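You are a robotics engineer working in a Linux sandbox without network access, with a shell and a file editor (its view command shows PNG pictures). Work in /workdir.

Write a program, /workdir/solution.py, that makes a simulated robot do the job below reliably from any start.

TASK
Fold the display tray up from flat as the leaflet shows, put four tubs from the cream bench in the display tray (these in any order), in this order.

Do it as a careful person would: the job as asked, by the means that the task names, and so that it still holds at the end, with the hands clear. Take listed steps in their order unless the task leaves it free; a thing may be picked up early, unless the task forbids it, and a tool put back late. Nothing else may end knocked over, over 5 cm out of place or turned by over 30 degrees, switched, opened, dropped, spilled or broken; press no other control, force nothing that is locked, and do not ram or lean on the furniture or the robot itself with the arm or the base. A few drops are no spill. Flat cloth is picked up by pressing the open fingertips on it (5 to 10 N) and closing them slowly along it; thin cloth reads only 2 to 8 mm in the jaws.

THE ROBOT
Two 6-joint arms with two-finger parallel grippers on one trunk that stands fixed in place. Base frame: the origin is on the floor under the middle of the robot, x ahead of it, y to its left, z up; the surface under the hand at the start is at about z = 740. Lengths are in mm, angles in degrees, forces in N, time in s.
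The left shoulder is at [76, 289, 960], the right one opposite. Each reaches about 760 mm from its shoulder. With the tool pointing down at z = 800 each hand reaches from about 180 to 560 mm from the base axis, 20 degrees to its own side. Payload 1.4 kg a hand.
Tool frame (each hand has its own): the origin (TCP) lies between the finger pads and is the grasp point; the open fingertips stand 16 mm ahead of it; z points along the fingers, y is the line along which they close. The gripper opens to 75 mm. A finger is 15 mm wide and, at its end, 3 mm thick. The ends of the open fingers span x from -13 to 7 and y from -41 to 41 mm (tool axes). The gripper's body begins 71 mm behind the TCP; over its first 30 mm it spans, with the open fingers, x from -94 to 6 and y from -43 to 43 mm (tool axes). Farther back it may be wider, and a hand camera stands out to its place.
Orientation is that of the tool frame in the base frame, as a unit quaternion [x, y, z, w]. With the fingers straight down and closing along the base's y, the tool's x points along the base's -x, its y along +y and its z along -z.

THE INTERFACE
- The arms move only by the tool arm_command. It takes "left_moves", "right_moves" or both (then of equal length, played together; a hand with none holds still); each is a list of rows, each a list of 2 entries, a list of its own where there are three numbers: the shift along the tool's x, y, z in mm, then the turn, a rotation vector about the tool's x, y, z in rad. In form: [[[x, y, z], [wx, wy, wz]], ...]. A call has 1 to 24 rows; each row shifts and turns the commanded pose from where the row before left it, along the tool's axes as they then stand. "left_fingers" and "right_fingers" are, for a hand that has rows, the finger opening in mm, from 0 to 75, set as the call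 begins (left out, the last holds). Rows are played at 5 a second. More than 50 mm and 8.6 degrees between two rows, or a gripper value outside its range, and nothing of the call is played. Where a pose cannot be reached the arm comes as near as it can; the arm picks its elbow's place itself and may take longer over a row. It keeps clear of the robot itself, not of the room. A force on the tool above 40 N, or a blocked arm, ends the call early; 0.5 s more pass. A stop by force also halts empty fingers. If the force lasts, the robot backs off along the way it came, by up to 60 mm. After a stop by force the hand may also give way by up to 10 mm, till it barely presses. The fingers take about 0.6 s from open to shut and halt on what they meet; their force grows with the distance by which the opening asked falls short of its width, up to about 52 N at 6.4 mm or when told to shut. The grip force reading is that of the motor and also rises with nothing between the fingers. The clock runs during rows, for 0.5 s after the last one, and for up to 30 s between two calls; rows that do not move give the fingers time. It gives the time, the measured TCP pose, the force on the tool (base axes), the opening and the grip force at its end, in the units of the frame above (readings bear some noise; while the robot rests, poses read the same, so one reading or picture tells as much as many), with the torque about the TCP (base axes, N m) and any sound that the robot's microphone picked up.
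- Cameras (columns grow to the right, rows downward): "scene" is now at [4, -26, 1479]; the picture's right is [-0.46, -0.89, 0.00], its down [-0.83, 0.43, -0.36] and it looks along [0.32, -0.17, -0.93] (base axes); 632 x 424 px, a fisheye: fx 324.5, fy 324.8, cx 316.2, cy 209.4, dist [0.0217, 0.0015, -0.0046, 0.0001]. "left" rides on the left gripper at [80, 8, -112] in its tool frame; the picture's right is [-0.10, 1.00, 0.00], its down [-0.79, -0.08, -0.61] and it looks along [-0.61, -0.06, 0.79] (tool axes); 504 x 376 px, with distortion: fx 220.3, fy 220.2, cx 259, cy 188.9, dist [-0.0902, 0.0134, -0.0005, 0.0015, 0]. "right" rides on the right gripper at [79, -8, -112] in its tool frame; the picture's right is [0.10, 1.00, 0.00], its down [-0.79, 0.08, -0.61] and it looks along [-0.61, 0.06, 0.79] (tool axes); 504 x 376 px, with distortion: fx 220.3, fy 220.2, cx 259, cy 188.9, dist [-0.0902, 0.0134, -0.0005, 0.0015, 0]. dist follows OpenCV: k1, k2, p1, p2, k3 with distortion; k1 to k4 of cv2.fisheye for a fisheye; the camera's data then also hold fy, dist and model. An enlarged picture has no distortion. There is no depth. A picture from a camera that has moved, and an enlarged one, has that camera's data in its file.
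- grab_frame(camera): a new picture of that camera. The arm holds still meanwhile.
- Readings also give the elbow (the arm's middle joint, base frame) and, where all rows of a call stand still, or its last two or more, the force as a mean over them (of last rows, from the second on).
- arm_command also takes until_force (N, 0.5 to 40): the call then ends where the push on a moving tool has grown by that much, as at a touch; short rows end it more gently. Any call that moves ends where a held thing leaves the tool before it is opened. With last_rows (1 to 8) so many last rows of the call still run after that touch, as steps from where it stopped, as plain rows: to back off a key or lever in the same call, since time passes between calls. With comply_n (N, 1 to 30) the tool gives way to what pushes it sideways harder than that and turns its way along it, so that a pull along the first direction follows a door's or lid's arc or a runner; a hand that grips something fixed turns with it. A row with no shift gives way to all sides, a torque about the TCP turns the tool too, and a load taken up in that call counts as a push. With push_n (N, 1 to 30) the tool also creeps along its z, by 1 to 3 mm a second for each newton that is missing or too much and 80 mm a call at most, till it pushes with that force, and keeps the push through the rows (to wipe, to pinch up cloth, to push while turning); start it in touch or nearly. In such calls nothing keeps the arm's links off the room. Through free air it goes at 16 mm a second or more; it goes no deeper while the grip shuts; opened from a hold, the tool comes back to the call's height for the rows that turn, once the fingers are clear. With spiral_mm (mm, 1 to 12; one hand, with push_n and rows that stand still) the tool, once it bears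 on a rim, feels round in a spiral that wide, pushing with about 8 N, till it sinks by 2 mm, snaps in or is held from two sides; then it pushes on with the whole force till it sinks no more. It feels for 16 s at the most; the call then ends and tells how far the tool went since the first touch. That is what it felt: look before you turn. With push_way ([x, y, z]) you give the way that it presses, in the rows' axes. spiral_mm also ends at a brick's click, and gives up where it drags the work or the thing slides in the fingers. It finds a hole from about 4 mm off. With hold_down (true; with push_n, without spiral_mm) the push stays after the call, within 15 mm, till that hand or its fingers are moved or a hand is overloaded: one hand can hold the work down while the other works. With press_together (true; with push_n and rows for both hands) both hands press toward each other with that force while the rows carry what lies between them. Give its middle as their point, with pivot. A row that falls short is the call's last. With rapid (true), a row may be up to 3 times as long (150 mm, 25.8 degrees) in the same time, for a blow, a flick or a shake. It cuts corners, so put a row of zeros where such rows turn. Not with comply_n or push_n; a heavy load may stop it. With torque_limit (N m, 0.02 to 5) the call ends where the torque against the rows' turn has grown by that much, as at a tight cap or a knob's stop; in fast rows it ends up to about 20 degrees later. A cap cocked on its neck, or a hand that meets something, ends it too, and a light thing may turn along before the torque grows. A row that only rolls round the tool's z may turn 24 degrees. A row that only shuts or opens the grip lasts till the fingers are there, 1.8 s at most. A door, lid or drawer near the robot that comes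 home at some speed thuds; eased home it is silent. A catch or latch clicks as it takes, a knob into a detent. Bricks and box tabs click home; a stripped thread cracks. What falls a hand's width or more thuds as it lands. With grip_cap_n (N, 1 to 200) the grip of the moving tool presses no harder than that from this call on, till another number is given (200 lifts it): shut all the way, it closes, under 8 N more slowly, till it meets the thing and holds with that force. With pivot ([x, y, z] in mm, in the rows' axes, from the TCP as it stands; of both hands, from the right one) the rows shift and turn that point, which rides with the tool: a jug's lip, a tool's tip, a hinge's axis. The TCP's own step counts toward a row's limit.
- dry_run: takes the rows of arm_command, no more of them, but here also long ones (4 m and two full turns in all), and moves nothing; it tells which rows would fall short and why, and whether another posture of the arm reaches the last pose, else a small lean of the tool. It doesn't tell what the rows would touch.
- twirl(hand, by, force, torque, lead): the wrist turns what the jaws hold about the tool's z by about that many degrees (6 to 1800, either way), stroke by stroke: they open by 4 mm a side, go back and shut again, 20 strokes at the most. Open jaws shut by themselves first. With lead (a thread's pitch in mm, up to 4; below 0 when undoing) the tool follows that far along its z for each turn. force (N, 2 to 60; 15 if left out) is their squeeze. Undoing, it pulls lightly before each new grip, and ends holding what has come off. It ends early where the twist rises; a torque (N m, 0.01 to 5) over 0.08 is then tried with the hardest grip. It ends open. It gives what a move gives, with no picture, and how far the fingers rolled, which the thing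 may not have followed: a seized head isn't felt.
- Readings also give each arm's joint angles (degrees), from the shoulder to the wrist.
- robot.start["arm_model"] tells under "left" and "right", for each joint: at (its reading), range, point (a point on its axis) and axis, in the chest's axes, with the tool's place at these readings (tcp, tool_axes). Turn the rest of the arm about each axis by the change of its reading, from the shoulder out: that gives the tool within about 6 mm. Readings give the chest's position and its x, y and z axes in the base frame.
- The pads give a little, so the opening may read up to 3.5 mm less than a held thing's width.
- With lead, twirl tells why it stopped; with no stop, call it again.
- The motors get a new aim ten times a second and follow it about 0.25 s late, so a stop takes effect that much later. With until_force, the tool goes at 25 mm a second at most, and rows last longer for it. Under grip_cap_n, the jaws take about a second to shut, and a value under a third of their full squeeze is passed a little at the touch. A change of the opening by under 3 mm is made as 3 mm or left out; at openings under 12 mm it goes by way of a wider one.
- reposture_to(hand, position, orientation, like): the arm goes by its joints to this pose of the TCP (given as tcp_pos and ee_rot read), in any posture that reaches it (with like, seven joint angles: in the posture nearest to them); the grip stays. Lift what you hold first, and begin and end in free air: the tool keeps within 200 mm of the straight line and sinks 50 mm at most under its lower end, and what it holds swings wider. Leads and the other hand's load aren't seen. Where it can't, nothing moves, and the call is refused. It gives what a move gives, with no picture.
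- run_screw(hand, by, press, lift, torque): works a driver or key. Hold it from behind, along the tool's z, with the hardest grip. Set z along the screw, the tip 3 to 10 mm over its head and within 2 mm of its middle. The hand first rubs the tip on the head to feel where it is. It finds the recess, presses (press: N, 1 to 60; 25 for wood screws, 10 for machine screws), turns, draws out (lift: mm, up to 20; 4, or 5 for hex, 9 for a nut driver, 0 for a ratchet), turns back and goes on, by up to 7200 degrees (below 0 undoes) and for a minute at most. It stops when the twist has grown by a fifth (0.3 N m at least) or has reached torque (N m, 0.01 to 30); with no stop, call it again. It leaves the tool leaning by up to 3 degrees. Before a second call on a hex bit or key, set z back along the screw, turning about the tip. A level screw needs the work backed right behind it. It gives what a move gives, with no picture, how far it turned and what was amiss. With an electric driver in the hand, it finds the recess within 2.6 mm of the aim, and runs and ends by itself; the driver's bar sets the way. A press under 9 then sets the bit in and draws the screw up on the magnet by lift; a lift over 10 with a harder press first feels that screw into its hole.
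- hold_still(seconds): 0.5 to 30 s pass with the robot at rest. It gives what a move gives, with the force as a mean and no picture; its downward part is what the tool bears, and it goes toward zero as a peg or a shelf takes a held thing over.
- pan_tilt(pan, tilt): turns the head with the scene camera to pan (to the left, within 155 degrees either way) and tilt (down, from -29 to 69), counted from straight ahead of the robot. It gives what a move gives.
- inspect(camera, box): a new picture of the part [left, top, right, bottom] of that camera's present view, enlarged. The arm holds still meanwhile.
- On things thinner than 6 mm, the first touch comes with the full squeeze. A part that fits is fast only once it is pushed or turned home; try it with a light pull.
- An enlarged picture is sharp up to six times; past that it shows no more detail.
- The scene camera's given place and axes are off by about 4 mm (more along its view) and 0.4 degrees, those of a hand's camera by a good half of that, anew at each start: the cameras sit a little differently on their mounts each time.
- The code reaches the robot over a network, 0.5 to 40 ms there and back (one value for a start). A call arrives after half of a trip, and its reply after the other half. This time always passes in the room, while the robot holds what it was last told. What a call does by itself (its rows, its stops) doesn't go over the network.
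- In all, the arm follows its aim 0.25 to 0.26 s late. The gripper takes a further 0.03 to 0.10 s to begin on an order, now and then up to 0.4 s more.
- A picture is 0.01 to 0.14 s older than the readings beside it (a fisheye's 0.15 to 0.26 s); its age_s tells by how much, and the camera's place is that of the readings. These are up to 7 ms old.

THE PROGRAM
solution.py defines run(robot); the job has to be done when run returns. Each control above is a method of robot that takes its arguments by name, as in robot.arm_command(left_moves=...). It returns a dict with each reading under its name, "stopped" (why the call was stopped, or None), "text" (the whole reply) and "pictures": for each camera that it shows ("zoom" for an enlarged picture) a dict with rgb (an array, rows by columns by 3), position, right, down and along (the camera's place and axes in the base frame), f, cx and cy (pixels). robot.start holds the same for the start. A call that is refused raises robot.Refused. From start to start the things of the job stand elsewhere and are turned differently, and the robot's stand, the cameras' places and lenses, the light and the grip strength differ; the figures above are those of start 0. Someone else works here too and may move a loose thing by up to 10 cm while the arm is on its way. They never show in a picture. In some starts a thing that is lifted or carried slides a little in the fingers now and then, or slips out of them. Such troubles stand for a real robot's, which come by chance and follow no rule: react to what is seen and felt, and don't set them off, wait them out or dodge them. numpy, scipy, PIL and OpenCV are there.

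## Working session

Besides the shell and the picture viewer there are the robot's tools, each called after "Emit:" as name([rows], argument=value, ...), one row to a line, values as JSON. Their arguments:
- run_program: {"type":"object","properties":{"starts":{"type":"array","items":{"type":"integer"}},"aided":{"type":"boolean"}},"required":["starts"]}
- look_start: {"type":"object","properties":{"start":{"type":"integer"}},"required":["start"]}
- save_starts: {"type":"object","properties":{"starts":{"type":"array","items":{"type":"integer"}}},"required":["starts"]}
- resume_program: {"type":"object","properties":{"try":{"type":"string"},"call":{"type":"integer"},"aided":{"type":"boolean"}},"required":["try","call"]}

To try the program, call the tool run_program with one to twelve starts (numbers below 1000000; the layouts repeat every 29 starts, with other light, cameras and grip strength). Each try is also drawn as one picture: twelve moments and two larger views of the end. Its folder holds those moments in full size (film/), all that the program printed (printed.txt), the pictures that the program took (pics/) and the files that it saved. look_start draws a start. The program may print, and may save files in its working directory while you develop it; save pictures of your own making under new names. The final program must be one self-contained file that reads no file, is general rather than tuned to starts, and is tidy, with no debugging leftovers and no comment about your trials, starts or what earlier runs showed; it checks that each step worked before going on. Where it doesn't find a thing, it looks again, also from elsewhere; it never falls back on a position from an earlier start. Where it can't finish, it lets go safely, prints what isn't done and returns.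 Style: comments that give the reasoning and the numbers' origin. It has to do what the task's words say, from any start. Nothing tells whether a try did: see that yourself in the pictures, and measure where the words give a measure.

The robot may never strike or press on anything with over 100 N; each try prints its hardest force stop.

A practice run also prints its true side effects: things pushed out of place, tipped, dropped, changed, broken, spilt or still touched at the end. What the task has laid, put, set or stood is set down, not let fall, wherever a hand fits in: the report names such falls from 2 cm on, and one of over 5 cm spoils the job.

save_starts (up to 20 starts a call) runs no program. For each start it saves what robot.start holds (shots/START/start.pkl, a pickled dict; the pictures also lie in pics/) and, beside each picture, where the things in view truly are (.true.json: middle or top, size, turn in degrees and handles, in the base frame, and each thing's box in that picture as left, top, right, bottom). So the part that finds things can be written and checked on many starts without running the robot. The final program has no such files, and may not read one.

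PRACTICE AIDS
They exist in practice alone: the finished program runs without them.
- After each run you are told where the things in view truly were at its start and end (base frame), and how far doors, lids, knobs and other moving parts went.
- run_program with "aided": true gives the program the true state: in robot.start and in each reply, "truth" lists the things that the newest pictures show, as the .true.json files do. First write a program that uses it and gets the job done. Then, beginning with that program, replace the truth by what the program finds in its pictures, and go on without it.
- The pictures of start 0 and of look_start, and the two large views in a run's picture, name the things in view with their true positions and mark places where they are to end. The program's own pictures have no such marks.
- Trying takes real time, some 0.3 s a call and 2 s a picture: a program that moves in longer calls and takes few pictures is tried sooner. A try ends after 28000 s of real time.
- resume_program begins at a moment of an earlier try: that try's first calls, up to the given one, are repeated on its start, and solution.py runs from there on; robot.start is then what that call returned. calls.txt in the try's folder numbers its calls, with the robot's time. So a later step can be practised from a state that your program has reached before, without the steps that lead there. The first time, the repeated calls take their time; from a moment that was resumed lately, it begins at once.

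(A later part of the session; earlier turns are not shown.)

```bash
cd /workdir; wc -l fin/*.py; cat fin/a_base.py
```

```text
  793 fin/a_base.py
  181 fin/b_motion.py
  870 fin/c_job.py
 1844 total
"""Fold the display tray up from its flat blank, then stand the four tubs in it.

A crease in this card springs back by 70 degrees or so, so every panel that has to stay up
on its own is first folded far past upright. One hand always pins the base while the other
folds, and both work best on the sides of the tray that face left and right. Hence the plan:

  1. find the blank, and calibrate the arms and cameras against its outline;
  2. stand the tubs aside, out of the way of the blank and the hands;
  3. slide the blank round until its long walls face left and right;
  4. fold up each long wall and fold in its two ears;
  5. swivel the tray by a quarter turn;
  6. raise each end wall, roll it over the ears and press its tabs into their slots;
  7. stand the tubs in the tray, two by two.

After every step the robot looks at the bench and picks the next step from what it sees, so a
step that missed, or a thing that was moved, is simply dealt with again.
Lengths are in mm, forces in N, and angles in degrees unless they are joint or hinge states.
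"""
from collections import Counter, namedtuple
from contextlib import suppress

import cv2
import numpy as np
from scipy.ndimage import map_coordinates, maximum_filter1d
from scipy.spatial.transform import Rotation

BENCH = 740.0
HANDS = ("right", "left")
SIDE = {"left": 1, "right": -1}
OTHER = {"left": "right", "right": "left"}
UP = np.array([0.0, 0.0, 1.0])
DOWN = np.diag([-1.0, 1.0, -1.0])  # fingers down, closing along y, camera toward the robot
TIP = 16.0                         # the fingertips stand this far ahead of the TCP


class Interrupted(Exception):
    """A step cannot go on as planned; the robot backs off and looks again."""


class Slipped(Interrupted):
    """What was between the fingers has left them."""


class Touched(Interrupted):
    """The force on a hand has ended its move."""


class Unfinished(Exception):
    """The job cannot be finished."""


# ---------------------------------------------------------------- geometry

def rot(vector):
    return cv2.Rodrigues(np.array(vector, float))[0]


def rotvec(R):
    return Rotation.from_matrix(R).as_rotvec()


def rot_x(degrees):
    return rot([np.radians(degrees), 0, 0])


def rot_y(degrees):
    return rot([0, np.radians(degrees), 0])


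def rot_z(degrees):
    return rot([0, 0, np.radians(degrees)])


def norm(v):
    return np.linalg.norm(v, axis=-1)


def unit(v):
    return np.asarray(v, float) / max(norm(v), 1e-9)


def toward(degrees):
    """Unit vector in the plane of x and z, turned up from x."""
    return np.array([np.cos(np.radians(degrees)), 0, np.sin(np.radians(degrees))])


def heading(v):
    return np.degrees(np.arctan2(v[1], v[0]))


def wrap(angle, period):
    return (angle + period / 2) % period - period / 2


def degrees_between(A, B):
    return np.degrees(norm(rotvec(A.T @ B)))


def on_bench(xy, height=0.0):
    """The point or points at this height over the bench."""
    xy = np.asarray(xy, float)
    return np.concatenate([xy, np.full(xy.shape[:-1] + (1,), BENCH + height)], -1)


def grid(centre, half, step):
    a = np.arange(-half, half + 1e-6, step)
    return np.stack(np.meshgrid(a, a), -1).reshape(-1, 2) + centre


def distance_to_segment(points, a, b):
    share = np.clip((points - a) @ (b - a) / max(norm(b - a) ** 2, 1e-9), 0, 1)
    return norm(points - a - np.multiply.outer(share, b - a))


def carried_to(offset):
    """Maps a small motion (shift, turn) of one point of a body to that of a point nearby."""
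    T = np.eye(6)
    T[:3, 3:] = -np.cross(offset, np.eye(3)).T
    return T


class Arm:
    """Kinematics of one arm: a turret, three parallel pitch joints and a two-axis wrist."""

    JOINTS = [0, 1, 3, 4, 5, 6]  # the third joint of the model is fixed
    BODY = 205.0                 # a wrist nearer than this to its turret meets the trunk

    def __init__(self, model, chest):
        self.q0 = np.radians(np.array(model["at"])[self.JOINTS])
        self.limits = np.radians(np.array(model["range"])[self.JOINTS])
        self.limits[2, 0] += np.radians(20)  # a straighter elbow has no reach in reserve
        self.points = np.array(model["point"], float)[self.JOINTS] + chest
        self.axes = np.array([unit(a) for a in np.array(model["axis"])[self.JOINTS]])
        self.p0 = np.array(model["tcp"], float) + chest
        U, _, V = np.linalg.svd(np.array(model["tool_axes"], float).T)
        self.R0 = U @ V
        self.turret = self.points[0, :2]
        # The last two axes meet in the wrist point, which moves in the plane of the pitch joints.
        along = np.linalg.lstsq(np.c_[self.axes[4], -self.axes[5]],
                                self.points[5] - self.points[4], rcond=None)[0][0]
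        wrist = self.points[4] + along * self.axes[4]
        self.wrist = self.R0.T @ (wrist - self.p0)
        radial = np.cross(self.axes[1], UP)
        self.azimuth = np.arctan2(radial[1], radial[0])
        plane = [complex((p[:2] - self.turret) @ radial[:2], p[2])
                 for p in (*self.points[1:4], wrist)]
        self.shoulder, self.links = plane[0], np.diff(plane)
        self.pointing = complex(self.R0[:, 2] @ radial, self.R0[2, 2])

    def chain(self, q):
        """The tool's pose, and a point on and the direction of each joint's axis."""
        R, t, points, axes = np.eye(3), np.zeros(3), [], []
        for axis, point, turn in zip(self.axes, self.points, q - self.q0):
            points.append(R @ point + t)
            axes.append(R @ axis)
            R = R @ rot(axis * turn)
            t = points[-1] - R @ point
        return R @ self.p0 + t, R @ self.R0, np.array(points), np.array(axes)

    def pose(self, q):
        return self.chain(q)[:2]

    def jacobian(self, q):
        p, _, points, axes = self.chain(q)
        return np.vstack([np.cross(axes, p - points).T, axes.T])

    def gravity(self, q):
        """Torque (N m) on each joint from rough link masses; only its pattern matters."""
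        p, R, points, axes = self.chain(q)
        masses = [(1, 1.4, points[1:3].mean(0)), (2, 1.0, points[2:4].mean(0)),
                  (3, 0.45, points[3:5].mean(0)), (4, 0.4, p + R @ [-44, 0, -160]),
                  (5, 0.7, p + R @ [-35, 0, -95])]
        torque = np.zeros(6)
        for link, mass, centre in masses:
            moments = np.cross(centre - points, -9.81e-3 * mass * UP)
            torque[:link + 1] += (moments * axes).sum(1)[:link + 1]
        return torque

    def solve(self, p, R):
        """Elbow-up joint angles for a pose, or None beyond the reach."""
        wrist = p + R @ self.wrist
        out = wrist[:2] - self.turret
        azimuth = np.arctan2(out[1], out[0])
        turn = complex(R[:2, 2] @ unit(out), R[2, 2]) / self.pointing
        turn /= max(abs(turn), 1e-9)
        span = complex(norm(out), wrist[2]) - self.links[2] * turn - self.shoulder
        a, b, c = abs(self.links[0]), abs(self.links[1]), abs(span)
        if not abs(a - b) + 20 < c < a + b:
            return None
        upper = a * np.exp(1j * (np.angle(span) + np.arccos((a * a + c * c - b * b) / (2 * a * c))))
        pitch = -np.angle([upper / self.links[0], (span - upper) / self.links[1], turn])
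        rest = (rot(UP * (azimuth - self.azimuth)) @ rot(self.axes[1] * pitch[2])).T @ R

        def about(axis, v, w):
            return np.arctan2(axis @ np.cross(v, w), v @ w - (axis @ v) * (axis @ w))

        fifth = about(self.axes[4], self.R0[:, 2], rest[:, 2])
        sixth = about(self.axes[5], self.R0[:, 0], rot(-self.axes[4] * fifth) @ rest[:, 0])
        q = self.q0 + [(azimuth - self.azimuth) * np.sign(self.axes[0, 2]),
                       *np.diff(pitch, prepend=0), fifth, sixth]
        middle = self.limits.mean(1)
        return middle + wrap(q - middle, 2 * np.pi)

    def slack(self, p, R):
        """Degrees left to the nearest joint limit; 3 mm to the trunk count as one degree."""
        q = self.solve(p, R)
        if q is None:
            return -99.0
        joints = np.degrees(np.minimum(q - self.limits[:, 0], self.limits[:, 1] - q)).min()
        return min(joints, (norm((p + R @ self.wrist)[:2] - self.turret) - self.BODY) / 3)


# ---------------------------------------------------------------- pictures

# Axes (right, down, along) and place of each hand's camera in its tool frame.
MOUNT = {h: np.c_[unit([-0.1 * g, 0.995, 0]), unit([-0.786, -0.08 * g, -0.613]),
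                  unit([-0.61, -0.063 * g, 0.79])] for h, g in SIDE.items()}
MOUNT_PLACE = {h: np.array([79.5, 8.0 * g, -112.0]) for h, g in SIDE.items()}


def project(pic, points):
    """Base-frame points to pixels, for pinhole, radially distorted and fisheye cameras."""
    d = np.asarray(points, float) - pic["position"]
    z = np.maximum(d @ pic["along"], 1e-3)
    x, y = d @ pic["right"] / z, d @ pic["down"] / z
    r2 = x * x + y * y
    if pic.get("model") == "fisheye":
        r = np.sqrt(r2) + 1e-12
        t = np.arctan(r)
        scale = t * np.polyval([*pic["dist"][::-1], 1], t * t) / r
        x, y = x * scale, y * scale
    elif pic.get("model") == "radial":
        k1, k2, p1, p2, k3 = pic["dist"]
        scale = 1 + r2 * (k1 + r2 * (k2 + r2 * k3))
        x, y = (x * scale + 2 * p1 * x * y + p2 * (r2 + 2 * x * x),
                y * scale + p1 * (r2 + 2 * y * y) + 2 * p2 * x * y)
    return np.stack([x * pic["f"] + pic["cx"], y * pic.get("fy", pic["f"]) + pic["cy"]], -1)


def in_view(pic, points):
    """Within 60 degrees of the camera's axis, where its lens model holds."""
    d = points - pic["position"]
    return d @ pic["along"] > 0.5 * norm(d)


def sample(image, pixels, outside=0.0, order=1):
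    return map_coordinates(image, [pixels[..., 1], pixels[..., 0]], order=order, cval=outside)


def displaced(pic, error):
    """The picture with its camera shifted and turned by this error."""
    R = rot(error[3:])
    return {**pic, "position": pic["position"] + error[:3],
            **{axis: R @ pic[axis] for axis in ("right", "down", "along")}}


def tealness(rgb):
    """Above 0.1 on the card's faces; near or below 0 on its cut edges, the bench and the arms."""
    f = cv2.GaussianBlur(rgb.astype("f4"), (0, 0), 0.7)
    return ((f[..., 1] + f[..., 2]) / 2 - f[..., 0]) / (f.sum(-1) + 30)


def redness(rgb):
    """0.2 on a tub's orange and 0.15 in its glare; 0 on the cream bench and below that on teal."""
    r, g, b = cv2.split(cv2.GaussianBlur(rgb.astype("f4"), (0, 0), 0.6))
    # A bright picture clips the red. In this orange it stands 1.8 times as far over the green
    # as the green over the blue; a bench that is bright enough to clip has 185 or more in blue.
    r = r + (r > 245) * np.clip((185 - b) / 50, 0, 1) * np.maximum(g + 1.8 * (g - b) - r, 0)
    return (r - g) / (r + g + b + 30)


def orangeness(rgb):
    """1 on a tub's orange, 0 on the bench, the brown floor and the tan edges of the card."""
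    return np.clip((redness(rgb) - 0.09) / 0.08, 0, 1)


class TopView:
    """The scene picture laid on the bench's plane, x down the rows and y along them."""

    CELL = 4.0
    CORNER = np.array([40.0, -640.0])
    SHAPE = (225, 320)  # 900 by 1280 mm: all that the hands can reach

    def __init__(self, pic):
        self.eye = pic["position"]
        self.places = np.moveaxis(np.indices(self.SHAPE), 0, -1) * self.CELL + self.CORNER
        pixels = project(pic, on_bench(self.places)).astype("f4")
        self.rgb = cv2.remap(pic["rgb"], pixels[..., 0], pixels[..., 1], cv2.INTER_LINEAR)
        # Closing the gaps of up to 24 mm takes in cut edges, slots and deep shade.
        teal = (tealness(self.rgb) > 0.09).astype("u1")
        self.teal = cv2.morphologyEx(teal, cv2.MORPH_CLOSE, disc(3)) > 0

    def cells(self, xy):
        return (np.asarray(xy) - self.CORNER)[..., ::-1] / self.CELL

    def cover(self, bodies):
        """The cells that these convex bodies hide from the camera."""
        mask = np.zeros(self.SHAPE, "u1")
        for points in bodies:
            d = points - self.eye
            shadow = self.eye[:2] + d[:, :2] * (BENCH - self.eye[2]) / d[:, 2:]
            fill_hull(mask, self.cells(shadow))
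        return mask


def fill_hull(mask, pixels):
    cv2.fillConvexPoly(mask, cv2.convexHull(np.round(pixels * 8).astype("i4")), 1, shift=3)


def disc(radius):
    return cv2.getStructuringElement(cv2.MORPH_ELLIPSE, (2 * radius + 1,) * 2)


class BenchMap:
    """How far each place is from the bench's edge, and from the leaflet that stands on it."""

    def __init__(self, view, blank):
        self.view = view
        rgb = cv2.GaussianBlur(view.rgb.astype("f4"), (0, 0), 1)
        things = cv2.dilate(blank | (orangeness(view.rgb) > 0.3), disc(4)) > 0
        # Most of a ring round the blank is bench. Shade and the lens darken it by up to a
        # quarter but keep its hue; the floor is darker still and the walls differ in hue.
        ring = (cv2.dilate(blank, disc(20)) > 0) & ~things
        ratio = rgb / np.median(rgb[ring], axis=0)
        level = ratio.mean(-1)
        alike = (level > 0.74) & (np.ptp(ratio, axis=-1) < 0.13 * level)
        alike = cv2.morphologyEx(alike.astype("u1"), cv2.MORPH_OPEN, disc(3))
        labels = cv2.connectedComponents(alike | things)[1]
        own = labels == np.bincount(labels[blank > 0]).argmax()
        # The bench is convex, which cuts off a part of the blank that overhangs its edge.
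        hull = np.zeros_like(alike)
        fill_hull(hull, np.argwhere(own & (alike > 0))[:, ::-1])
        bench = hull & cv2.morphologyEx(own.astype("u1"), cv2.MORPH_CLOSE, disc(6))
        # The leaflet stands beyond the blank. It shows by its teal drawings, some of them pale,
        # which lie within 60 mm of each other and have a margin of 30 mm round them.
        drawings = (tealness(view.rgb) > 0.03) & (cv2.dilate(blank, disc(6)) == 0)
        drawings &= view.places[..., 0] > view.places[blank > 0, 0].mean()
        drawings = cv2.morphologyEx(drawings.astype("u1"), cv2.MORPH_OPEN, disc(2))
        groups = cv2.connectedComponents(cv2.dilate(drawings, disc(8)))[1] * drawings
        leaflet = np.zeros_like(alike)
        if groups[view.teal].any():
            boldest = 1 + np.bincount(groups[view.teal])[1:].argmax()
            fill_hull(leaflet, np.argwhere(groups == boldest)[:, ::-1])
        self.leaflet = np.minimum(self.depth(1 - leaflet), 1000) - 30
        bench |= hull & (self.leaflet < 30)
        self.edge = self.depth(bench) - self.depth(1 - bench)

    def depth(self, mask):
        return cv2.distanceTransform(mask, cv2.DIST_L2, 5) * self.view.CELL

    def to_edge(self, xy):
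        return sample(self.edge, self.view.cells(xy), -100)

    def to_leaflet(self, xy):
        return sample(self.leaflet, self.view.cells(xy), -100)


# ---------------------------------------------------------------- the tubs

TUB_RADIUS, TUB_HEIGHT = 24.5, 80.0


def tub_rings(pic, orange, places):
< truncated lines 369-482 >
...ay(tangents)


PANELS = lay_out_panels()
HINGES = list(PANELS)[1:]
SAMPLES = {name: outline_samples(panel.outline) for name, panel in PANELS.items()}


def panel_frames(state):
    """Pose of each panel for a tray state: x, y, yaw and the hinge angles, in radians."""
    frames = {"base": (rot(UP * state[2]), on_bench(state[:2]))}
    for name, angle in zip(HINGES, state[3:]):
        panel = PANELS[name]
        R, t = frames[panel.parent]
        M = rot(np.multiply(panel.axis, angle))
        frames[name] = (R @ M, R @ (panel.pivot - M @ panel.pivot) + t)
    return frames


def panel_edges(state):
    """For each panel, its outline on the lower face and on the upper face, and the direction."""
    edges = []
    for name, (R, t) in panel_frames(state).items():
        points, tangents = SAMPLES[name]
        lower = points @ R.T + t
        edges.append(np.array([lower, lower + CARD * R[:, 2], tangents @ R.T]))
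    return edges


def panel_bodies(state):
    return [np.vstack(edge[:2]) for edge in panel_edges(state)]


def normals(pic, points, tangents):
    """Unit normals of the outline in the picture, and the pixels per mm along it."""
    d = project(pic, points + tangents) - project(pic, points)
    scale = norm(d) + 1e-9
    return np.c_[d[:, 1], -d[:, 0]] / scale[:, None], scale


def silhouette(pic, state):
    """The outline samples on the tray's silhouette: face, index, pixel and outward normal."""
    mask = np.zeros(pic["rgb"].shape[:2], "u1")
    for body in panel_bodies(state):
        body = body[in_view(pic, body)]
        if len(body) > 2:
            fill_hull(mask, project(pic, body))
    lower, upper, tangents = np.concatenate(panel_edges(state), axis=1)
    a, b = project(pic, lower), project(pic, upper)
    across, scale = normals(pic, lower, tangents)
    usable = in_view(pic, lower) & (scale > 0.25 * pic["f"] / norm(lower - pic["position"]))
    parts = []
    for normal in (across, -across):
        face = (((b - a) * normal).sum(1) > 0).astype(int)
        pixels = np.where(face[:, None], b, a)
        free = [sample(mask, pixels + k * normal, 1, order=0) == 0 for k in (2, 5)]
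        keep = np.flatnonzero(usable & free[0] & free[1])
        parts.append((face[keep], keep, pixels[keep], normal[keep]))
    return [np.concatenate(pair) for pair in zip(*parts)]


def find_edges(red, teal, pixels, normal, reach, beyond):
    """Along each normal, the steepest rise in red that has teal before it and none beyond.

    The print and the cut edges also rise in red, but the teal goes on behind them."""
    steps = np.arange(-reach, reach + 0.01, 0.5)

    def along(image, offsets):
        line = np.add.outer(steps, offsets)
        return sample(image, pixels[:, None, None] + line[..., None] * normal[:, None, None], np.nan)

    r, t = along(red, [-4, -1, 1, 4]), along(teal, [-4, *np.linspace(4, max(beyond, 4), 5)])
    rise = np.nan_to_num(r[..., 2] - r[..., 1])
    valid = (t[..., 0] > 0.07) & ~(t[..., 1:] > 0.04).any(-1) & (r[..., 3] > r[..., 0] + 25)
    score = np.where(valid, rise, 0) * (1 - 0.5 * np.abs(steps) / reach)
    i, j = np.arange(len(pixels)), score.argmax(1).clip(1, len(steps) - 2)
    a, b, c = rise[i, j - 1], rise[i, j], rise[i, j + 1]
    peak = steps[j] + 0.5 * np.clip(0.5 * (a - c) / np.minimum(a - 2 * b + c, -1e-6), -1, 1)
    return pixels + normal * peak[:, None], score[i, j] > 10


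def cut_edge_fit(pic, teal, state, name):
    """How well the tan top edge of a wall or an ear shows where this state puts it (0 to 1)."""
    points, tangents = SAMPLES[name]
    top = np.abs(points[:, 1]) > 113
    top &= np.abs(points[:, 0]) > 100 if name[0] == "ear" else np.abs(points[:, 0]) < 80
    R, t = panel_frames(state)[name]
    points = (points[top] + UP * CARD / 2) @ R.T + t
    step = normals(pic, points, tangents[top] @ R.T)[0]
    step *= (pic["f"] / norm(points - pic["position"]))[:, None]
    pixels = project(pic, points)
    on, beside = ([sample(teal, pixels + mm * step, 0.05) for mm in offsets]
                  for offsets in ((-1, 0, 1), (-4.5, 4.5)))
    return np.mean((np.min(on, 0) < 0.06) & (np.max(beside, 0) > 0.09))


def find_fingertips(pic, expected):
    """Pixels of the two dark fingertips, which point up the picture, or None."""
    grey = cv2.GaussianBlur(pic["rgb"][..., 1].astype("f4"), (0, 0), 0.8)
    mm = pic["f"] / 150  # the tips are 150 mm from the camera
    tips = []
    for u, v in expected:
        x0, y0 = max(int(u - 9 * mm), 0), max(int(v - 9 * mm), 0)
        patch = grey[y0:int(v + 14 * mm), x0:int(u + 9 * mm)]
        ground = np.percentile(patch[:int(3 * mm)], 20)
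        finger = np.percentile(patch[-int(4 * mm):], 15)
        if ground < finger + 35:
            return None
        # The slits in the card are as dark as a finger, but only 1 mm wide.
        dark = cv2.morphologyEx((patch < (ground + finger) / 2).astype("u1"), cv2.MORPH_OPEN, disc(int(mm)))
        count, labels, stats, _ = cv2.connectedComponentsWithStats(dark)
        if count < 2:
            return None
        rows, columns = np.nonzero(labels == 1 + stats[1:, cv2.CC_STAT_AREA].argmax())
        if rows.min() < 2:
            return None
        tips.append([x0 + columns[rows < rows.min() + 1.5 * mm].mean(), y0 + rows.min() - 0.5])
    return np.array(tips)


class Belief:
    """One Kalman filter over the errors of the arms and cameras and the state of the tray.

    The hands truly lie several degrees off their readings, which is over 10 mm at the
    fingertips, and a 3 mm edge has to be met. So each arm has, in this order: six joint
    offsets, six joint sags per N m, its base's error and its camera's error."""

    ARM = {"left": np.arange(0, 24), "right": np.arange(24, 48)}
    SCENE, TRAY = np.arange(48, 54), np.arange(54, 69)
    PLAY = np.arange(69, 75)  # what the model leaves out: new for each picture
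    SIZE = 75

    def __init__(self, arms):
        self.arms = arms
        rad = np.radians
        arm = np.r_[rad([1, 2, 2, 2.5, 1, 2.5]), rad([0.01, 0.15, 0.15, 0.5, 0.5, 0.3]),
                    2, 2, 2, rad([0.4] * 3), 1.5, 1.5, 3, rad([0.25] * 3)]
        spread = np.r_[arm, arm, 3, 3, 5, rad([0.4] * 3), 50, 50, 0.3, [1e-4] * 12, [1] * 6]
        self.x, self.P = np.zeros(self.SIZE), np.diag(spread ** 2)
        self.rise = dict.fromkeys(HANDS, 0.0)  # of the fingertips over where the pictures put them

    @property
    def tray(self):
        return self.x[self.TRAY]

    @property
    def centre(self):
        return self.tray[:2]

    @property
    def yaw(self):
        return np.degrees(self.tray[2])

    def hinge(self, *name):
        return np.degrees(self.tray[3 + HINGES.index(name)])

    def reset(self, index, value, spread):
        self.P[index, :] = self.P[:, index] = 0
        self.P[index, index] = np.square(spread)
        self.x[index] = value

    def set_pose(self, centre, yaw, spread):
        """Forgets the tray's pose; a spread in mm stands for 0.4 degrees per mm as well."""
        self.reset(self.TRAY[:3], [*centre, np.radians(yaw)], [spread, spread, spread * 0.007])

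    def set_hinge(self, name, degrees, spread=3):
        self.reset(self.TRAY[3 + HINGES.index(name)], np.radians(degrees), np.radians(spread))

    def hand_map(self, hand, p, R):
        """The matrix that turns the state into the hand's error (shift, turn) at this reading."""
        arm, A = self.arms[hand], np.zeros((6, self.SIZE))
        q = arm.solve(p, R)
        if q is not None:
            J = arm.jacobian(q)
            A[:, self.ARM[hand][:18]] = np.c_[J, J * arm.gravity(q), carried_to(p - arm.points[0])]
        return A

    def true_pose(self, hand, p, R):
        error = self.hand_map(hand, p, R) @ self.x
        return p + error[:3] + UP * self.rise[hand], rot(error[3:]) @ R

    def reading_for(self, hand, p, R):
        """What the hand has to read in order to be truly at this pose."""
        reading = (p, R)
        for _ in range(2):
            error = self.hand_map(hand, *reading) @ self.x
            reading = (p - error[:3] - UP * self.rise[hand], rot(-error[3:]) @ R)
        return reading

    def feel_height(self, hand, believed, known):
        """The pictures leave the fingertips' height 2 mm in doubt, and a touch only 1 mm."""
        self.rise[hand] += 0.7 * np.clip(known - believed, -5, 5)

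    def camera_map(self, pic, hand=None, reading=None):
        """The matrix that turns the state into the error of the scene camera or a hand's."""
        if hand is None:
            return np.eye(self.SIZE)[self.SCENE]
        self.reset(self.PLAY, 0, np.r_[[0.6] * 3, np.radians([0.25] * 3)])
        A = self.hand_map(hand, *reading)
        A[:, self.PLAY] = np.eye(6)
        A = carried_to(pic["position"] - reading[0]) @ A
        A[:, self.ARM[hand][18:]] = np.kron(np.eye(2), reading[1] @ MOUNT[hand])
        return A

    def corrected(self, pic, hand=None, reading=None):
        return displaced(pic, self.camera_map(pic, hand, reading) @ self.x)

    def see_fingertips(self, pic, hand, reading, opening):
        """Ties the hand's camera to its own fingertips (at x = 6 in the tool's frame)."""
        p, R = reading
        tips = np.array([p + R @ [6, g * (opening / 2 + 1.2), TIP] for g in (1, -1)])
        index, axes = self.ARM[hand][18:], np.kron(np.eye(2), R @ MOUNT[hand])

        def pixels(error):
            return project(displaced(pic, axes @ error), tips).ravel()

        expected = pixels(self.x[index])
        seen = find_fingertips(pic, expected.reshape(2, 2))
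        if seen is None:
            return False
        J = np.zeros((4, self.SIZE))
        J[:, index] = np.array([pixels(self.x[index] + d) - expected
                                for d in np.eye(6) * 1e-4]).T / 1e-4
        firmness = np.linalg.inv(J @ self.P @ J.T + np.eye(4) * (0.12 * pic["f"] / 150) ** 2)
        miss = seen.ravel() - expected
        if miss @ firmness @ miss > 25:  # five standard deviations: that is not a fingertip
            return False
        gain = self.P @ J.T @ firmness
        self.x = self.x + gain @ miss
        self.P = self.P - gain @ J @ self.P
        return True

    def see_tray(self, pic, hand=None, reading=None, least=0.35):
        """Fits the silhouette, coarse to fine. A fit is refused if less than the least share of
        the outline was found, or if it lies more than nine standard deviations off."""
        M = np.vstack([self.camera_map(pic, hand, reading), np.eye(self.SIZE)[self.TRAY]])
        prior, C = M @ self.x, M @ self.P @ M.T
        firmness, z = np.linalg.inv(C), prior
        red = cv2.GaussianBlur(pic["rgb"][..., 0].astype("f4"), (0, 0), 0.6)
        teal = tealness(pic["rgb"])
        mm = pic["f"] / (220 if hand else 900)  # pixels per mm at the usual distance
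        for reach in (24, 24, 12, 6, 3, 3) if hand else (16, 12, 6, 3, 3):
            face, index, pixels, normal = silhouette(displaced(pic, z[:6]), z[6:])
            if len(index) < 20:
                return False
            edge, found = find_edges(red, teal, pixels, normal, max(reach * mm, 3), min(reach, 12) * mm)

            def misfit(z):
                points = np.concatenate(panel_edges(z[6:]), axis=1)[face, index]
                return ((project(displaced(pic, z[:6]), points) - edge) * normal).sum(1)[found]

            r = misfit(z)
            J = np.zeros((len(r), len(z)))
            for j in np.flatnonzero(np.diag(C) > 4e-8):
                J[:, j] = (misfit(z + np.eye(len(z))[j] * 1e-4) - r) / 1e-4
            scale, dz = max(reach / 6, 0.6) * mm, np.zeros(len(z))
            for _ in range(5):
                # Cauchy weights shed what the hands hide; three neighbours count as one sample.
                weight = 1 / (3 * (scale ** 2 + (r + J @ dz) ** 2))
                H = (J.T * weight) @ J
                dz = -np.linalg.solve(H + firmness, (J.T * weight) @ r + firmness @ (z - prior))
            z, r = z + dz, r + J @ dz
        self.quality = (np.abs(r) < 1.5 * mm).sum() / len(index), (z - prior) @ firmness @ (z - prior)
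        if self.quality[0] < least or self.quality[1] > 80:
            return False
        gain = self.P @ M.T @ firmness
        self.x = self.x + gain @ (z - prior)
        P = self.P - gain @ (C - np.linalg.inv(H + firmness)) @ gain.T
        self.P = (P + P.T) / 2
        return True

    def search_tray(self, view):
        """Slides the tray's shape over the whole top view at every yaw, and takes the best."""
        evidence = np.where(view.teal, 1, -1).astype("f4")
        pad = 60  # cells: half the blank's diagonal and the walls' parallax
        evidence = cv2.copyMakeBorder(evidence, *[pad] * 4, cv2.BORDER_CONSTANT, value=-1)
        best = (0, None, None)
        middle = view.places.mean((0, 1))
        column, row = np.round(view.cells(middle)).astype(int)
        for yaw in self.yaw + np.arange(-90, 90, 4):
            mask = view.cover(panel_bodies(np.r_[middle, np.radians(yaw), self.tray[3:]]))
            shape = np.pad(mask, pad)[row:row + 2 * pad + 1, column:column + 2 * pad + 1]
            fit = cv2.matchTemplate(evidence, shape.astype("f4"), cv2.TM_CCORR) / shape.sum()
            if fit.max() > best[0]:
                best = (fit.max(), view.places[np.unravel_index(fit.argmax(), fit.shape)], yaw)
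        if best[1] is not None:
            self.set_pose(best[1], best[2], 12)
        return best[1] is not None

    def classify_end(self, view, end):
        """Tells by the teal that it shows whether an end is shut, half rolled or lying open."""
        names = [(part, end) for part in ("outer", "top", "inner")]
        shapes = [(90, 90, 90), (48, 50, 60), (48, 50, 15), *((angle, 3, 3) for angle in range(0, 61, 10))]
        evidence, scores = np.where(view.teal, 1, -1), []
        for shape in shapes:
            state = self.tray
            state[[3 + HINGES.index(name) for name in names]] = np.radians(shape)
            scores.append((evidence * view.cover(panel_bodies(state))).sum())
        # A half rolled end covers 350 cells more than a shut one, but may be seen edge-on with
        # only half of them teal. So a shut end must leave three quarters of them bare.
        scores[0] -= 175
        best = int(np.argmax(scores))
        for name, angle in zip(names, shapes[best]):
            self.set_hinge(name, angle, spread=6 if best else 1)

    def measure_hinge(self, pic, name, angles):
        """Takes for a wall or an ear the angle at which its top edge shows best."""
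        teal, state, fits = tealness(pic["rgb"]), self.tray, []
        for angle in angles:
            state[3 + HINGES.index(name)] = np.radians(angle)
            fits.append(cut_edge_fit(pic, teal, state, name))
        fits = np.array(fits)
        if fits.max() < 0.5:
            return False
        best = (np.abs(angles - angles[fits.argmax()]) < 10) & (fits > fits.max() - 0.15)
        self.set_hinge(name, angles[best].mean(), 2)
        return True
```

```bash
cd /workdir; cat fin/b_motion.py
```

```text
# ---------------------------------------------------------------- moving the hands

# A true pose of the TCP, and the force that the tool is to exert at one of its points.
Aim = namedtuple("Aim", "p R force at", defaults=(None, (0, 0, TIP)))


class Hands:
    """Moves the hands through true poses, leading the soft joints by their load and friction."""

    STIFFNESS = np.array([250, 300, 220, 22, 15, 10.0])      # N m per rad of each joint's give
    FRICTION = np.radians([0.08, 0.28, 0.2, 0.6, 0.6, 0.7])  # how far each trails its aim
    ROW_MM, ROW_DEGREES = 38, 5.5  # the limits of a row, less room for that lead

    def __init__(self, robot, arms, belief):
        self.robot, self.arms, self.belief = robot, arms, belief
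        self.reply = robot.start
        self.clicks = 0
        self.meant, self.sent, self.lead = {}, {}, {}
        self.adrift = set(HANDS)  # whose commanded pose is known only to within the joints' give
        for hand in HANDS:
            self.count_from(hand, self.reading(hand))

    def count_from(self, hand, pose):
        """Rows are relative, so the commanded pose has to be tracked here."""
        self.meant[hand] = self.sent[hand] = pose
        self.lead[hand] = np.zeros(6)

    def reading(self, hand):
        return (np.array(self.reply[hand + "_tcp_pos"], float),
                Rotation.from_quat(self.reply[hand + "_ee_rot"]).as_matrix())

    def pose(self, hand):
        return self.belief.true_pose(hand, *self.reading(hand))

    def opening(self, hand):
        return self.reply[hand + "_gripper_width"]

    def command_for(self, hand, aim):
        """The joints are springs: to push, the command lies beyond the pose by their give."""
        arm = self.arms[hand]
        p, R = self.belief.reading_for(hand, aim.p, aim.R)
        q = arm.solve(p, R)
        if aim.force is None or q is None:
            return p, R
        torque = arm.jacobian(q).T @ np.r_[aim.force, np.cross(R @ aim.at, aim.force)] / 1000
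        return arm.pose(q + torque / self.STIFFNESS)

    def reaches(self, hand, aims, spare=2):
        return all(self.arms[hand].slack(*self.command_for(hand, aim)) > spare for aim in aims)

    def nimble(self, hand, aim):
        """With its elbow bent by less than 44 degrees, the arm trails its aim by up to 20 mm."""
        q = self.arms[hand].solve(*self.command_for(hand, aim))
        return q is not None and q[2] > np.radians(44)

    def row(self, hand, pose):
        arm = self.arms[hand]
        before, after = arm.solve(*self.meant[hand]), arm.solve(*pose)
        self.meant[hand] = pose
        if before is not None and after is not None:
            self.lead[hand] = np.clip(self.lead[hand] + 2 * (after - before),
                                      -self.FRICTION, self.FRICTION)
            pose = arm.pose(after + self.lead[hand])
        (p, R), self.sent[hand] = self.sent[hand], pose
        return [(R.T @ (pose[0] - p)).tolist(), rotvec(R.T @ pose[1]).tolist()]

    def play(self, paths, fingers=None, **options):
        """Plays one commanded pose a row; a hand whose path has ended waits for the other."""
        options.update({hand + "_fingers": opening for hand, opening in (fingers or {}).items()})
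        length = max(map(len, paths.values()))
        for first in range(0, length, 24):
            before = dict(self.meant), dict(self.sent), dict(self.lead)
            rows = {hand + "_moves": [self.row(hand, path[min(i, len(path) - 1)])
                                      for i in range(first, min(first + 24, length))]
                    for hand, path in paths.items()}
            try:
                self.reply = self.robot.arm_command(**rows, **options)
            except self.robot.Refused as refusal:
                self.meant, self.sent, self.lead = before
                raise Interrupted(f"refused: {refusal}") from None
            self.clicks += self.reply["text"].count("click")
            if self.reply["stopped"] or "out of reach" in self.reply["text"]:
                for hand in paths:
                    self.count_from(hand, self.reading(hand))
                    self.adrift.add(hand)
                reason = self.reply["stopped"] or "a pose is out of reach"
                if "left the tool" in reason:
                    raise Slipped(reason)
                raise (Touched if "force" in reason else Interrupted)(reason)

    def move(self, aims, step=30, **options):
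        """Straight lines through each hand's aims, at most step mm a row."""
        paths = {}
        for hand, stops in aims.items():
            paths[hand] = path = []
            p, R = self.meant[hand]
            for aim in [stops] if isinstance(stops, Aim) else stops:
                p1, R1 = self.command_for(hand, aim)
                count = 1 + int(max(norm(p1 - p) / step, degrees_between(R, R1) / self.ROW_DEGREES))
                path += [(p + (p1 - p) * u, R @ rot(rotvec(R.T @ R1) * u))
                         for u in np.arange(1, count + 1) / count]
                p, R = p1, R1
        self.play(paths, **options)

    def swing(self, aims, **options):
        """Through free air in joint space, where no limit can lie between two reachable poses."""
        paths = {}
        for hand, aim in aims.items():
            arm = self.arms[hand]
            if not self.reaches(hand, [aim], 0):
                raise Interrupted(f"the {hand} hand cannot get to {aim.p.round()}")
            if hand in self.adrift:
                self.settle(hand)
            q0, q1 = arm.solve(*self.meant[hand]), arm.solve(*self.command_for(hand, aim))
            if q0 is None:
                q0 = np.radians(self.reply[hand + "_joint angles"])[Arm.JOINTS]
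            tenths = [arm.pose(q) for q in np.linspace(q0, q1, 11)]
            pace = max(max(norm(a[0] - b[0]) / self.ROW_MM, degrees_between(a[1], b[1]) / self.ROW_DEGREES)
                       for a, b in zip(tenths, tenths[1:]))
            paths[hand] = [arm.pose(q) for q in np.linspace(q0, q1, int(10 * pace) + 2)[1:]]
        self.play(paths, **options)

    def grip(self, hand, opening, force=200, rows=1):
        self.play({hand: [self.meant[hand]] * rows}, {hand: opening}, grip_cap_n=force)

    def shut(self, hand):
        """Makes one blunt tip of the two fingers."""
        self.grip(hand, 0)
        if self.opening(hand) > 1:
            raise Interrupted("something is caught between the fingers")

    def settle(self, hand):
        """Sends the hand, in free air, to where it is: the commanded pose is then known exactly."""
        p, R = self.reading(hand)
        with suppress(self.robot.Refused):
            self.reply = self.robot.reposture_to(
                hand=hand, position=p.tolist(), orientation=Rotation.from_matrix(R).as_quat().tolist(),
                like=list(self.reply[hand + "_joint angles"]))
            self.count_from(hand, (p, R))
            self.adrift.remove(hand)


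class Side:
    """One side of the tray: U points outward through it, V along it, and Z up from the bench."""

    def __init__(self, belief, outward, sign, stretch=0):
        self.belief, self.outward, self.sign, self.stretch = belief, np.array(outward), sign, stretch
        self.along = np.cross(self.outward, [0, 0, 1]) * sign

    @classmethod
    def facing(cls, belief, hand):
        """The side that faces this hand, with V pointing away from the robot."""
        outward = max([(1, 0, 0), (-1, 0, 0), (0, 1, 0), (0, -1, 0)],
                      key=lambda axis: (rot_z(belief.yaw) @ axis)[1] * SIDE[hand])
        # Upright, a hand serves a tray up to 500 mm from its turret. Each degree of lean
        # toward the robot adds 3 mm to that, as the wrist is 180 mm from the fingertips.
        distance = max(norm(belief.centre - arm.turret) for arm in belief.arms.values())
        return cls(belief, outward, SIDE[hand], max(distance - 500, 0) / 3)

    @property
    def axes(self):
        return rot_z(self.belief.yaw) @ np.c_[self.outward, self.along, UP]

    def point(self, *place):
        return on_bench(self.belief.centre) + self.axes @ place

    def aim(self, place, lean, back=0, force=None, offset=0):
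        """Fingertips at this place, closing along U, with the hand's camera on the -V side.

        The hand leans outward by lean and toward -V by back. The offset moves the working
        point outward from between the fingertips, onto one finger."""
        A = self.axes @ rot_y(lean) @ rot_x(back + self.stretch)
        y, z = A[:, 0] * self.sign, -A[:, 2]
        R, at = np.c_[np.cross(y, z), y, z], np.array([0, offset * self.sign, TIP])
        return Aim(self.point(*place) - R @ at, R, None if force is None else self.axes @ force, at)

    def place_of(self, pose, offset=0):
        p, R = pose
        return self.axes.T @ (p + R @ [0, offset * self.sign, TIP] - self.point(0, 0, 0))
```

```bash
cd /workdir; sed -n 362,486p fin/a_base.py
```

```text
def tub_rings(pic, orange, places):
    """A function that gives the orange share of a ring round an upright tub at each place.

    The ring's angles count from the tub's far side, as seen from the camera."""
    away = places - pic["position"][:2]
    azimuth = np.arctan2(away[:, 1], away[:, 0])[:, None]

    def ring(radius, height, angles):
        a = azimuth + np.radians(angles)
        points = on_bench(places[:, None] + radius * np.stack([np.cos(a), np.sin(a)], -1), height)
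        # What lies outside the picture speaks neither for nor against a tub.
        return np.where(in_view(pic, points), sample(orange, project(pic, points), 0.3), 0.3).mean(1)

    return ring


def tub_fit(pic, orange, places, margin):
    """Near 1 where orange ends at the lid's far rim and at the near side of the foot."""
    ring = tub_rings(pic, orange, places)
    far, near = np.arange(-90, 91, 15), np.arange(120, 241, 15)
    lid = ring(TUB_RADIUS - margin, TUB_HEIGHT, far) - ring(TUB_RADIUS + margin, TUB_HEIGHT, far)
    foot = ring(TUB_RADIUS - margin, 14, near) - ring(TUB_RADIUS + margin, 0, near)
    inside = np.minimum(ring(TUB_RADIUS / 2, TUB_HEIGHT, np.arange(0, 360, 45)),
                        ring(TUB_RADIUS - margin, TUB_HEIGHT, near))
    return 0.55 * lid + 0.25 * foot + 0.2 * inside


def find_tubs(pic, centre, half):
    """Places of the upright tubs within a square."""
    orange = orangeness(pic["rgb"])
    places = grid(centre, half, 4)
    places = places[sample(orange, project(pic, on_bench(places, TUB_HEIGHT))) > 0.2]
    fit = tub_fit(pic, orange, places, 4.5) if len(places) else np.zeros(1)
    tubs = []
    while fit.max() > 0.55:
        rough = places[fit.argmax()]
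        near = grid(rough, 5, 0.5)
        fine = tub_fit(pic, orange, near, 2.5)
        tubs.append(np.average(near, axis=0, weights=np.maximum(fine - fine.max() + 0.03, 0)))
        fit[norm(places - rough) < 42] = 0
    return tubs


def find_lids(pic, centre):
    """Places of the upright tubs in the tray, whose walls hide their feet.

    A lid is a disc that is reddish all over, and the label has a teal band 15 mm below it."""
    places, top = grid(centre, 80, 2), TUB_HEIGHT + CARD
    ring = tub_rings(pic, (redness(pic["rgb"]) > 0.06).astype("f4"), places)
    fit = np.min([ring(radius, top, np.arange(0, 360, 15)) for radius in (7, 14, 21)], axis=0)
    fit -= 0.5 * ring(TUB_RADIUS, top - 15, np.arange(130, 231, 10))
    lids = []
    while fit.max() > 0.8:
        near = norm(places - places[fit.argmax()]) < 42
        lids.append(places[near & (fit > fit.max() - 0.05)].mean(0))
        fit[near] = 0
    return lids


def stray_orange(pic, points, tubs):
    """How many of these points show orange that does not belong to one of these upright tubs."""
    known = np.zeros(pic["rgb"].shape[:2], "u1")
    rim = (TUB_RADIUS + 7) * np.array([toward(angle)[::2] for angle in range(0, 360, 20)])
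    for tub in tubs:
        fill_hull(known, project(pic, np.vstack([on_bench(tub + rim, z) for z in (0, TUB_HEIGHT + CARD)])))
    pixels = project(pic, points)
    return ((sample(orangeness(pic["rgb"]), pixels) > 0.5) & (sample(known, pixels, order=0) == 0)).sum()


# ---------------------------------------------------------------- the blank

# The tray's frame has X along the long walls, Y across them, and its origin under the base's
# middle. Sizes are those of the blank's outline and creases as the cameras show them.
CARD = 3.0
WALL_CREASE, EAR_CREASE, END_CREASE = 81.5, 85.0, 88.3
WALL = 48.0    # height of every wall
FLAP = 100.7   # outer wall, top strip and inner wall together
Panel = namedtuple("Panel", "parent pivot axis outline")


def lay_out_panels():
    def box(x0, x1, y0, y1):
        return [(x0, -y0), (x1, -y1), (x1, y1), (x0, y0)]

    panels = {"base": Panel(None, None, None, box(-END_CREASE, END_CREASE, *[WALL_CREASE] * 2))}
    wall = [(-85.3, WALL_CREASE), (85.3, WALL_CREASE), (85.3, 129.5), (-85.3, 129.5)]
    ear = [(85, 84), (158, 84), (162.2, 88), (162.2, 112), (137, 124.2), (85, 127.6)]
    for sy in (-1, 1):
        panels["wall", sy] = Panel("base", (0, WALL_CREASE * sy, CARD / 2), (sy, 0, 0),
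                                   np.multiply(wall, (1, sy)))
        for sx in (-1, 1):
            panels["ear", sy, sx] = Panel(("wall", sy), (EAR_CREASE * sx, 0, CARD / 2), (0, -sx, 0),
                                          np.multiply(ear, (sx, sy)))
    for sx in (-1, 1):
        parent = "base"
        for name, *size in (("outer", END_CREASE, 136.3, 82.8, 82.8),
                            ("top", 136.3, 143.1, 78.6, 78.6), ("inner", 143.1, 189, 78.6, 76.1)):
            panels[name, sx] = Panel(parent, (size[0] * sx, 0, CARD / 2), (0, -sx, 0),
                                     np.multiply(box(*size), (sx, 1)))
            parent = (name, sx)
    return panels


def outline_samples(outline):
    """Points every 5 mm round a panel, and the outline's direction there; the tabs are left out."""
    corners = np.c_[outline, np.zeros(len(outline))]
    points, tangents = [], []
    for a, b in zip(corners, np.roll(corners, -1, 0)):
        count = int(norm(b - a) / 5)
        for i in range(count):
            p = a + (b - a) * (i + 0.5) / count
            if not (abs(p[0]) > 188 and 24 < abs(p[1]) < 62):
                points.append(p)
                tangents.append(unit(b - a))
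    return np.array(points), np.array(tangents)


PANELS = lay_out_panels()
HINGES = list(PANELS)[1:]
SAMPLES = {name: outline_samples(panel.outline) for name, panel in PANELS.items()}


def panel_frames(state):
    """Pose of each panel for a tray state: x, y, yaw and the hinge angles, in radians."""
```

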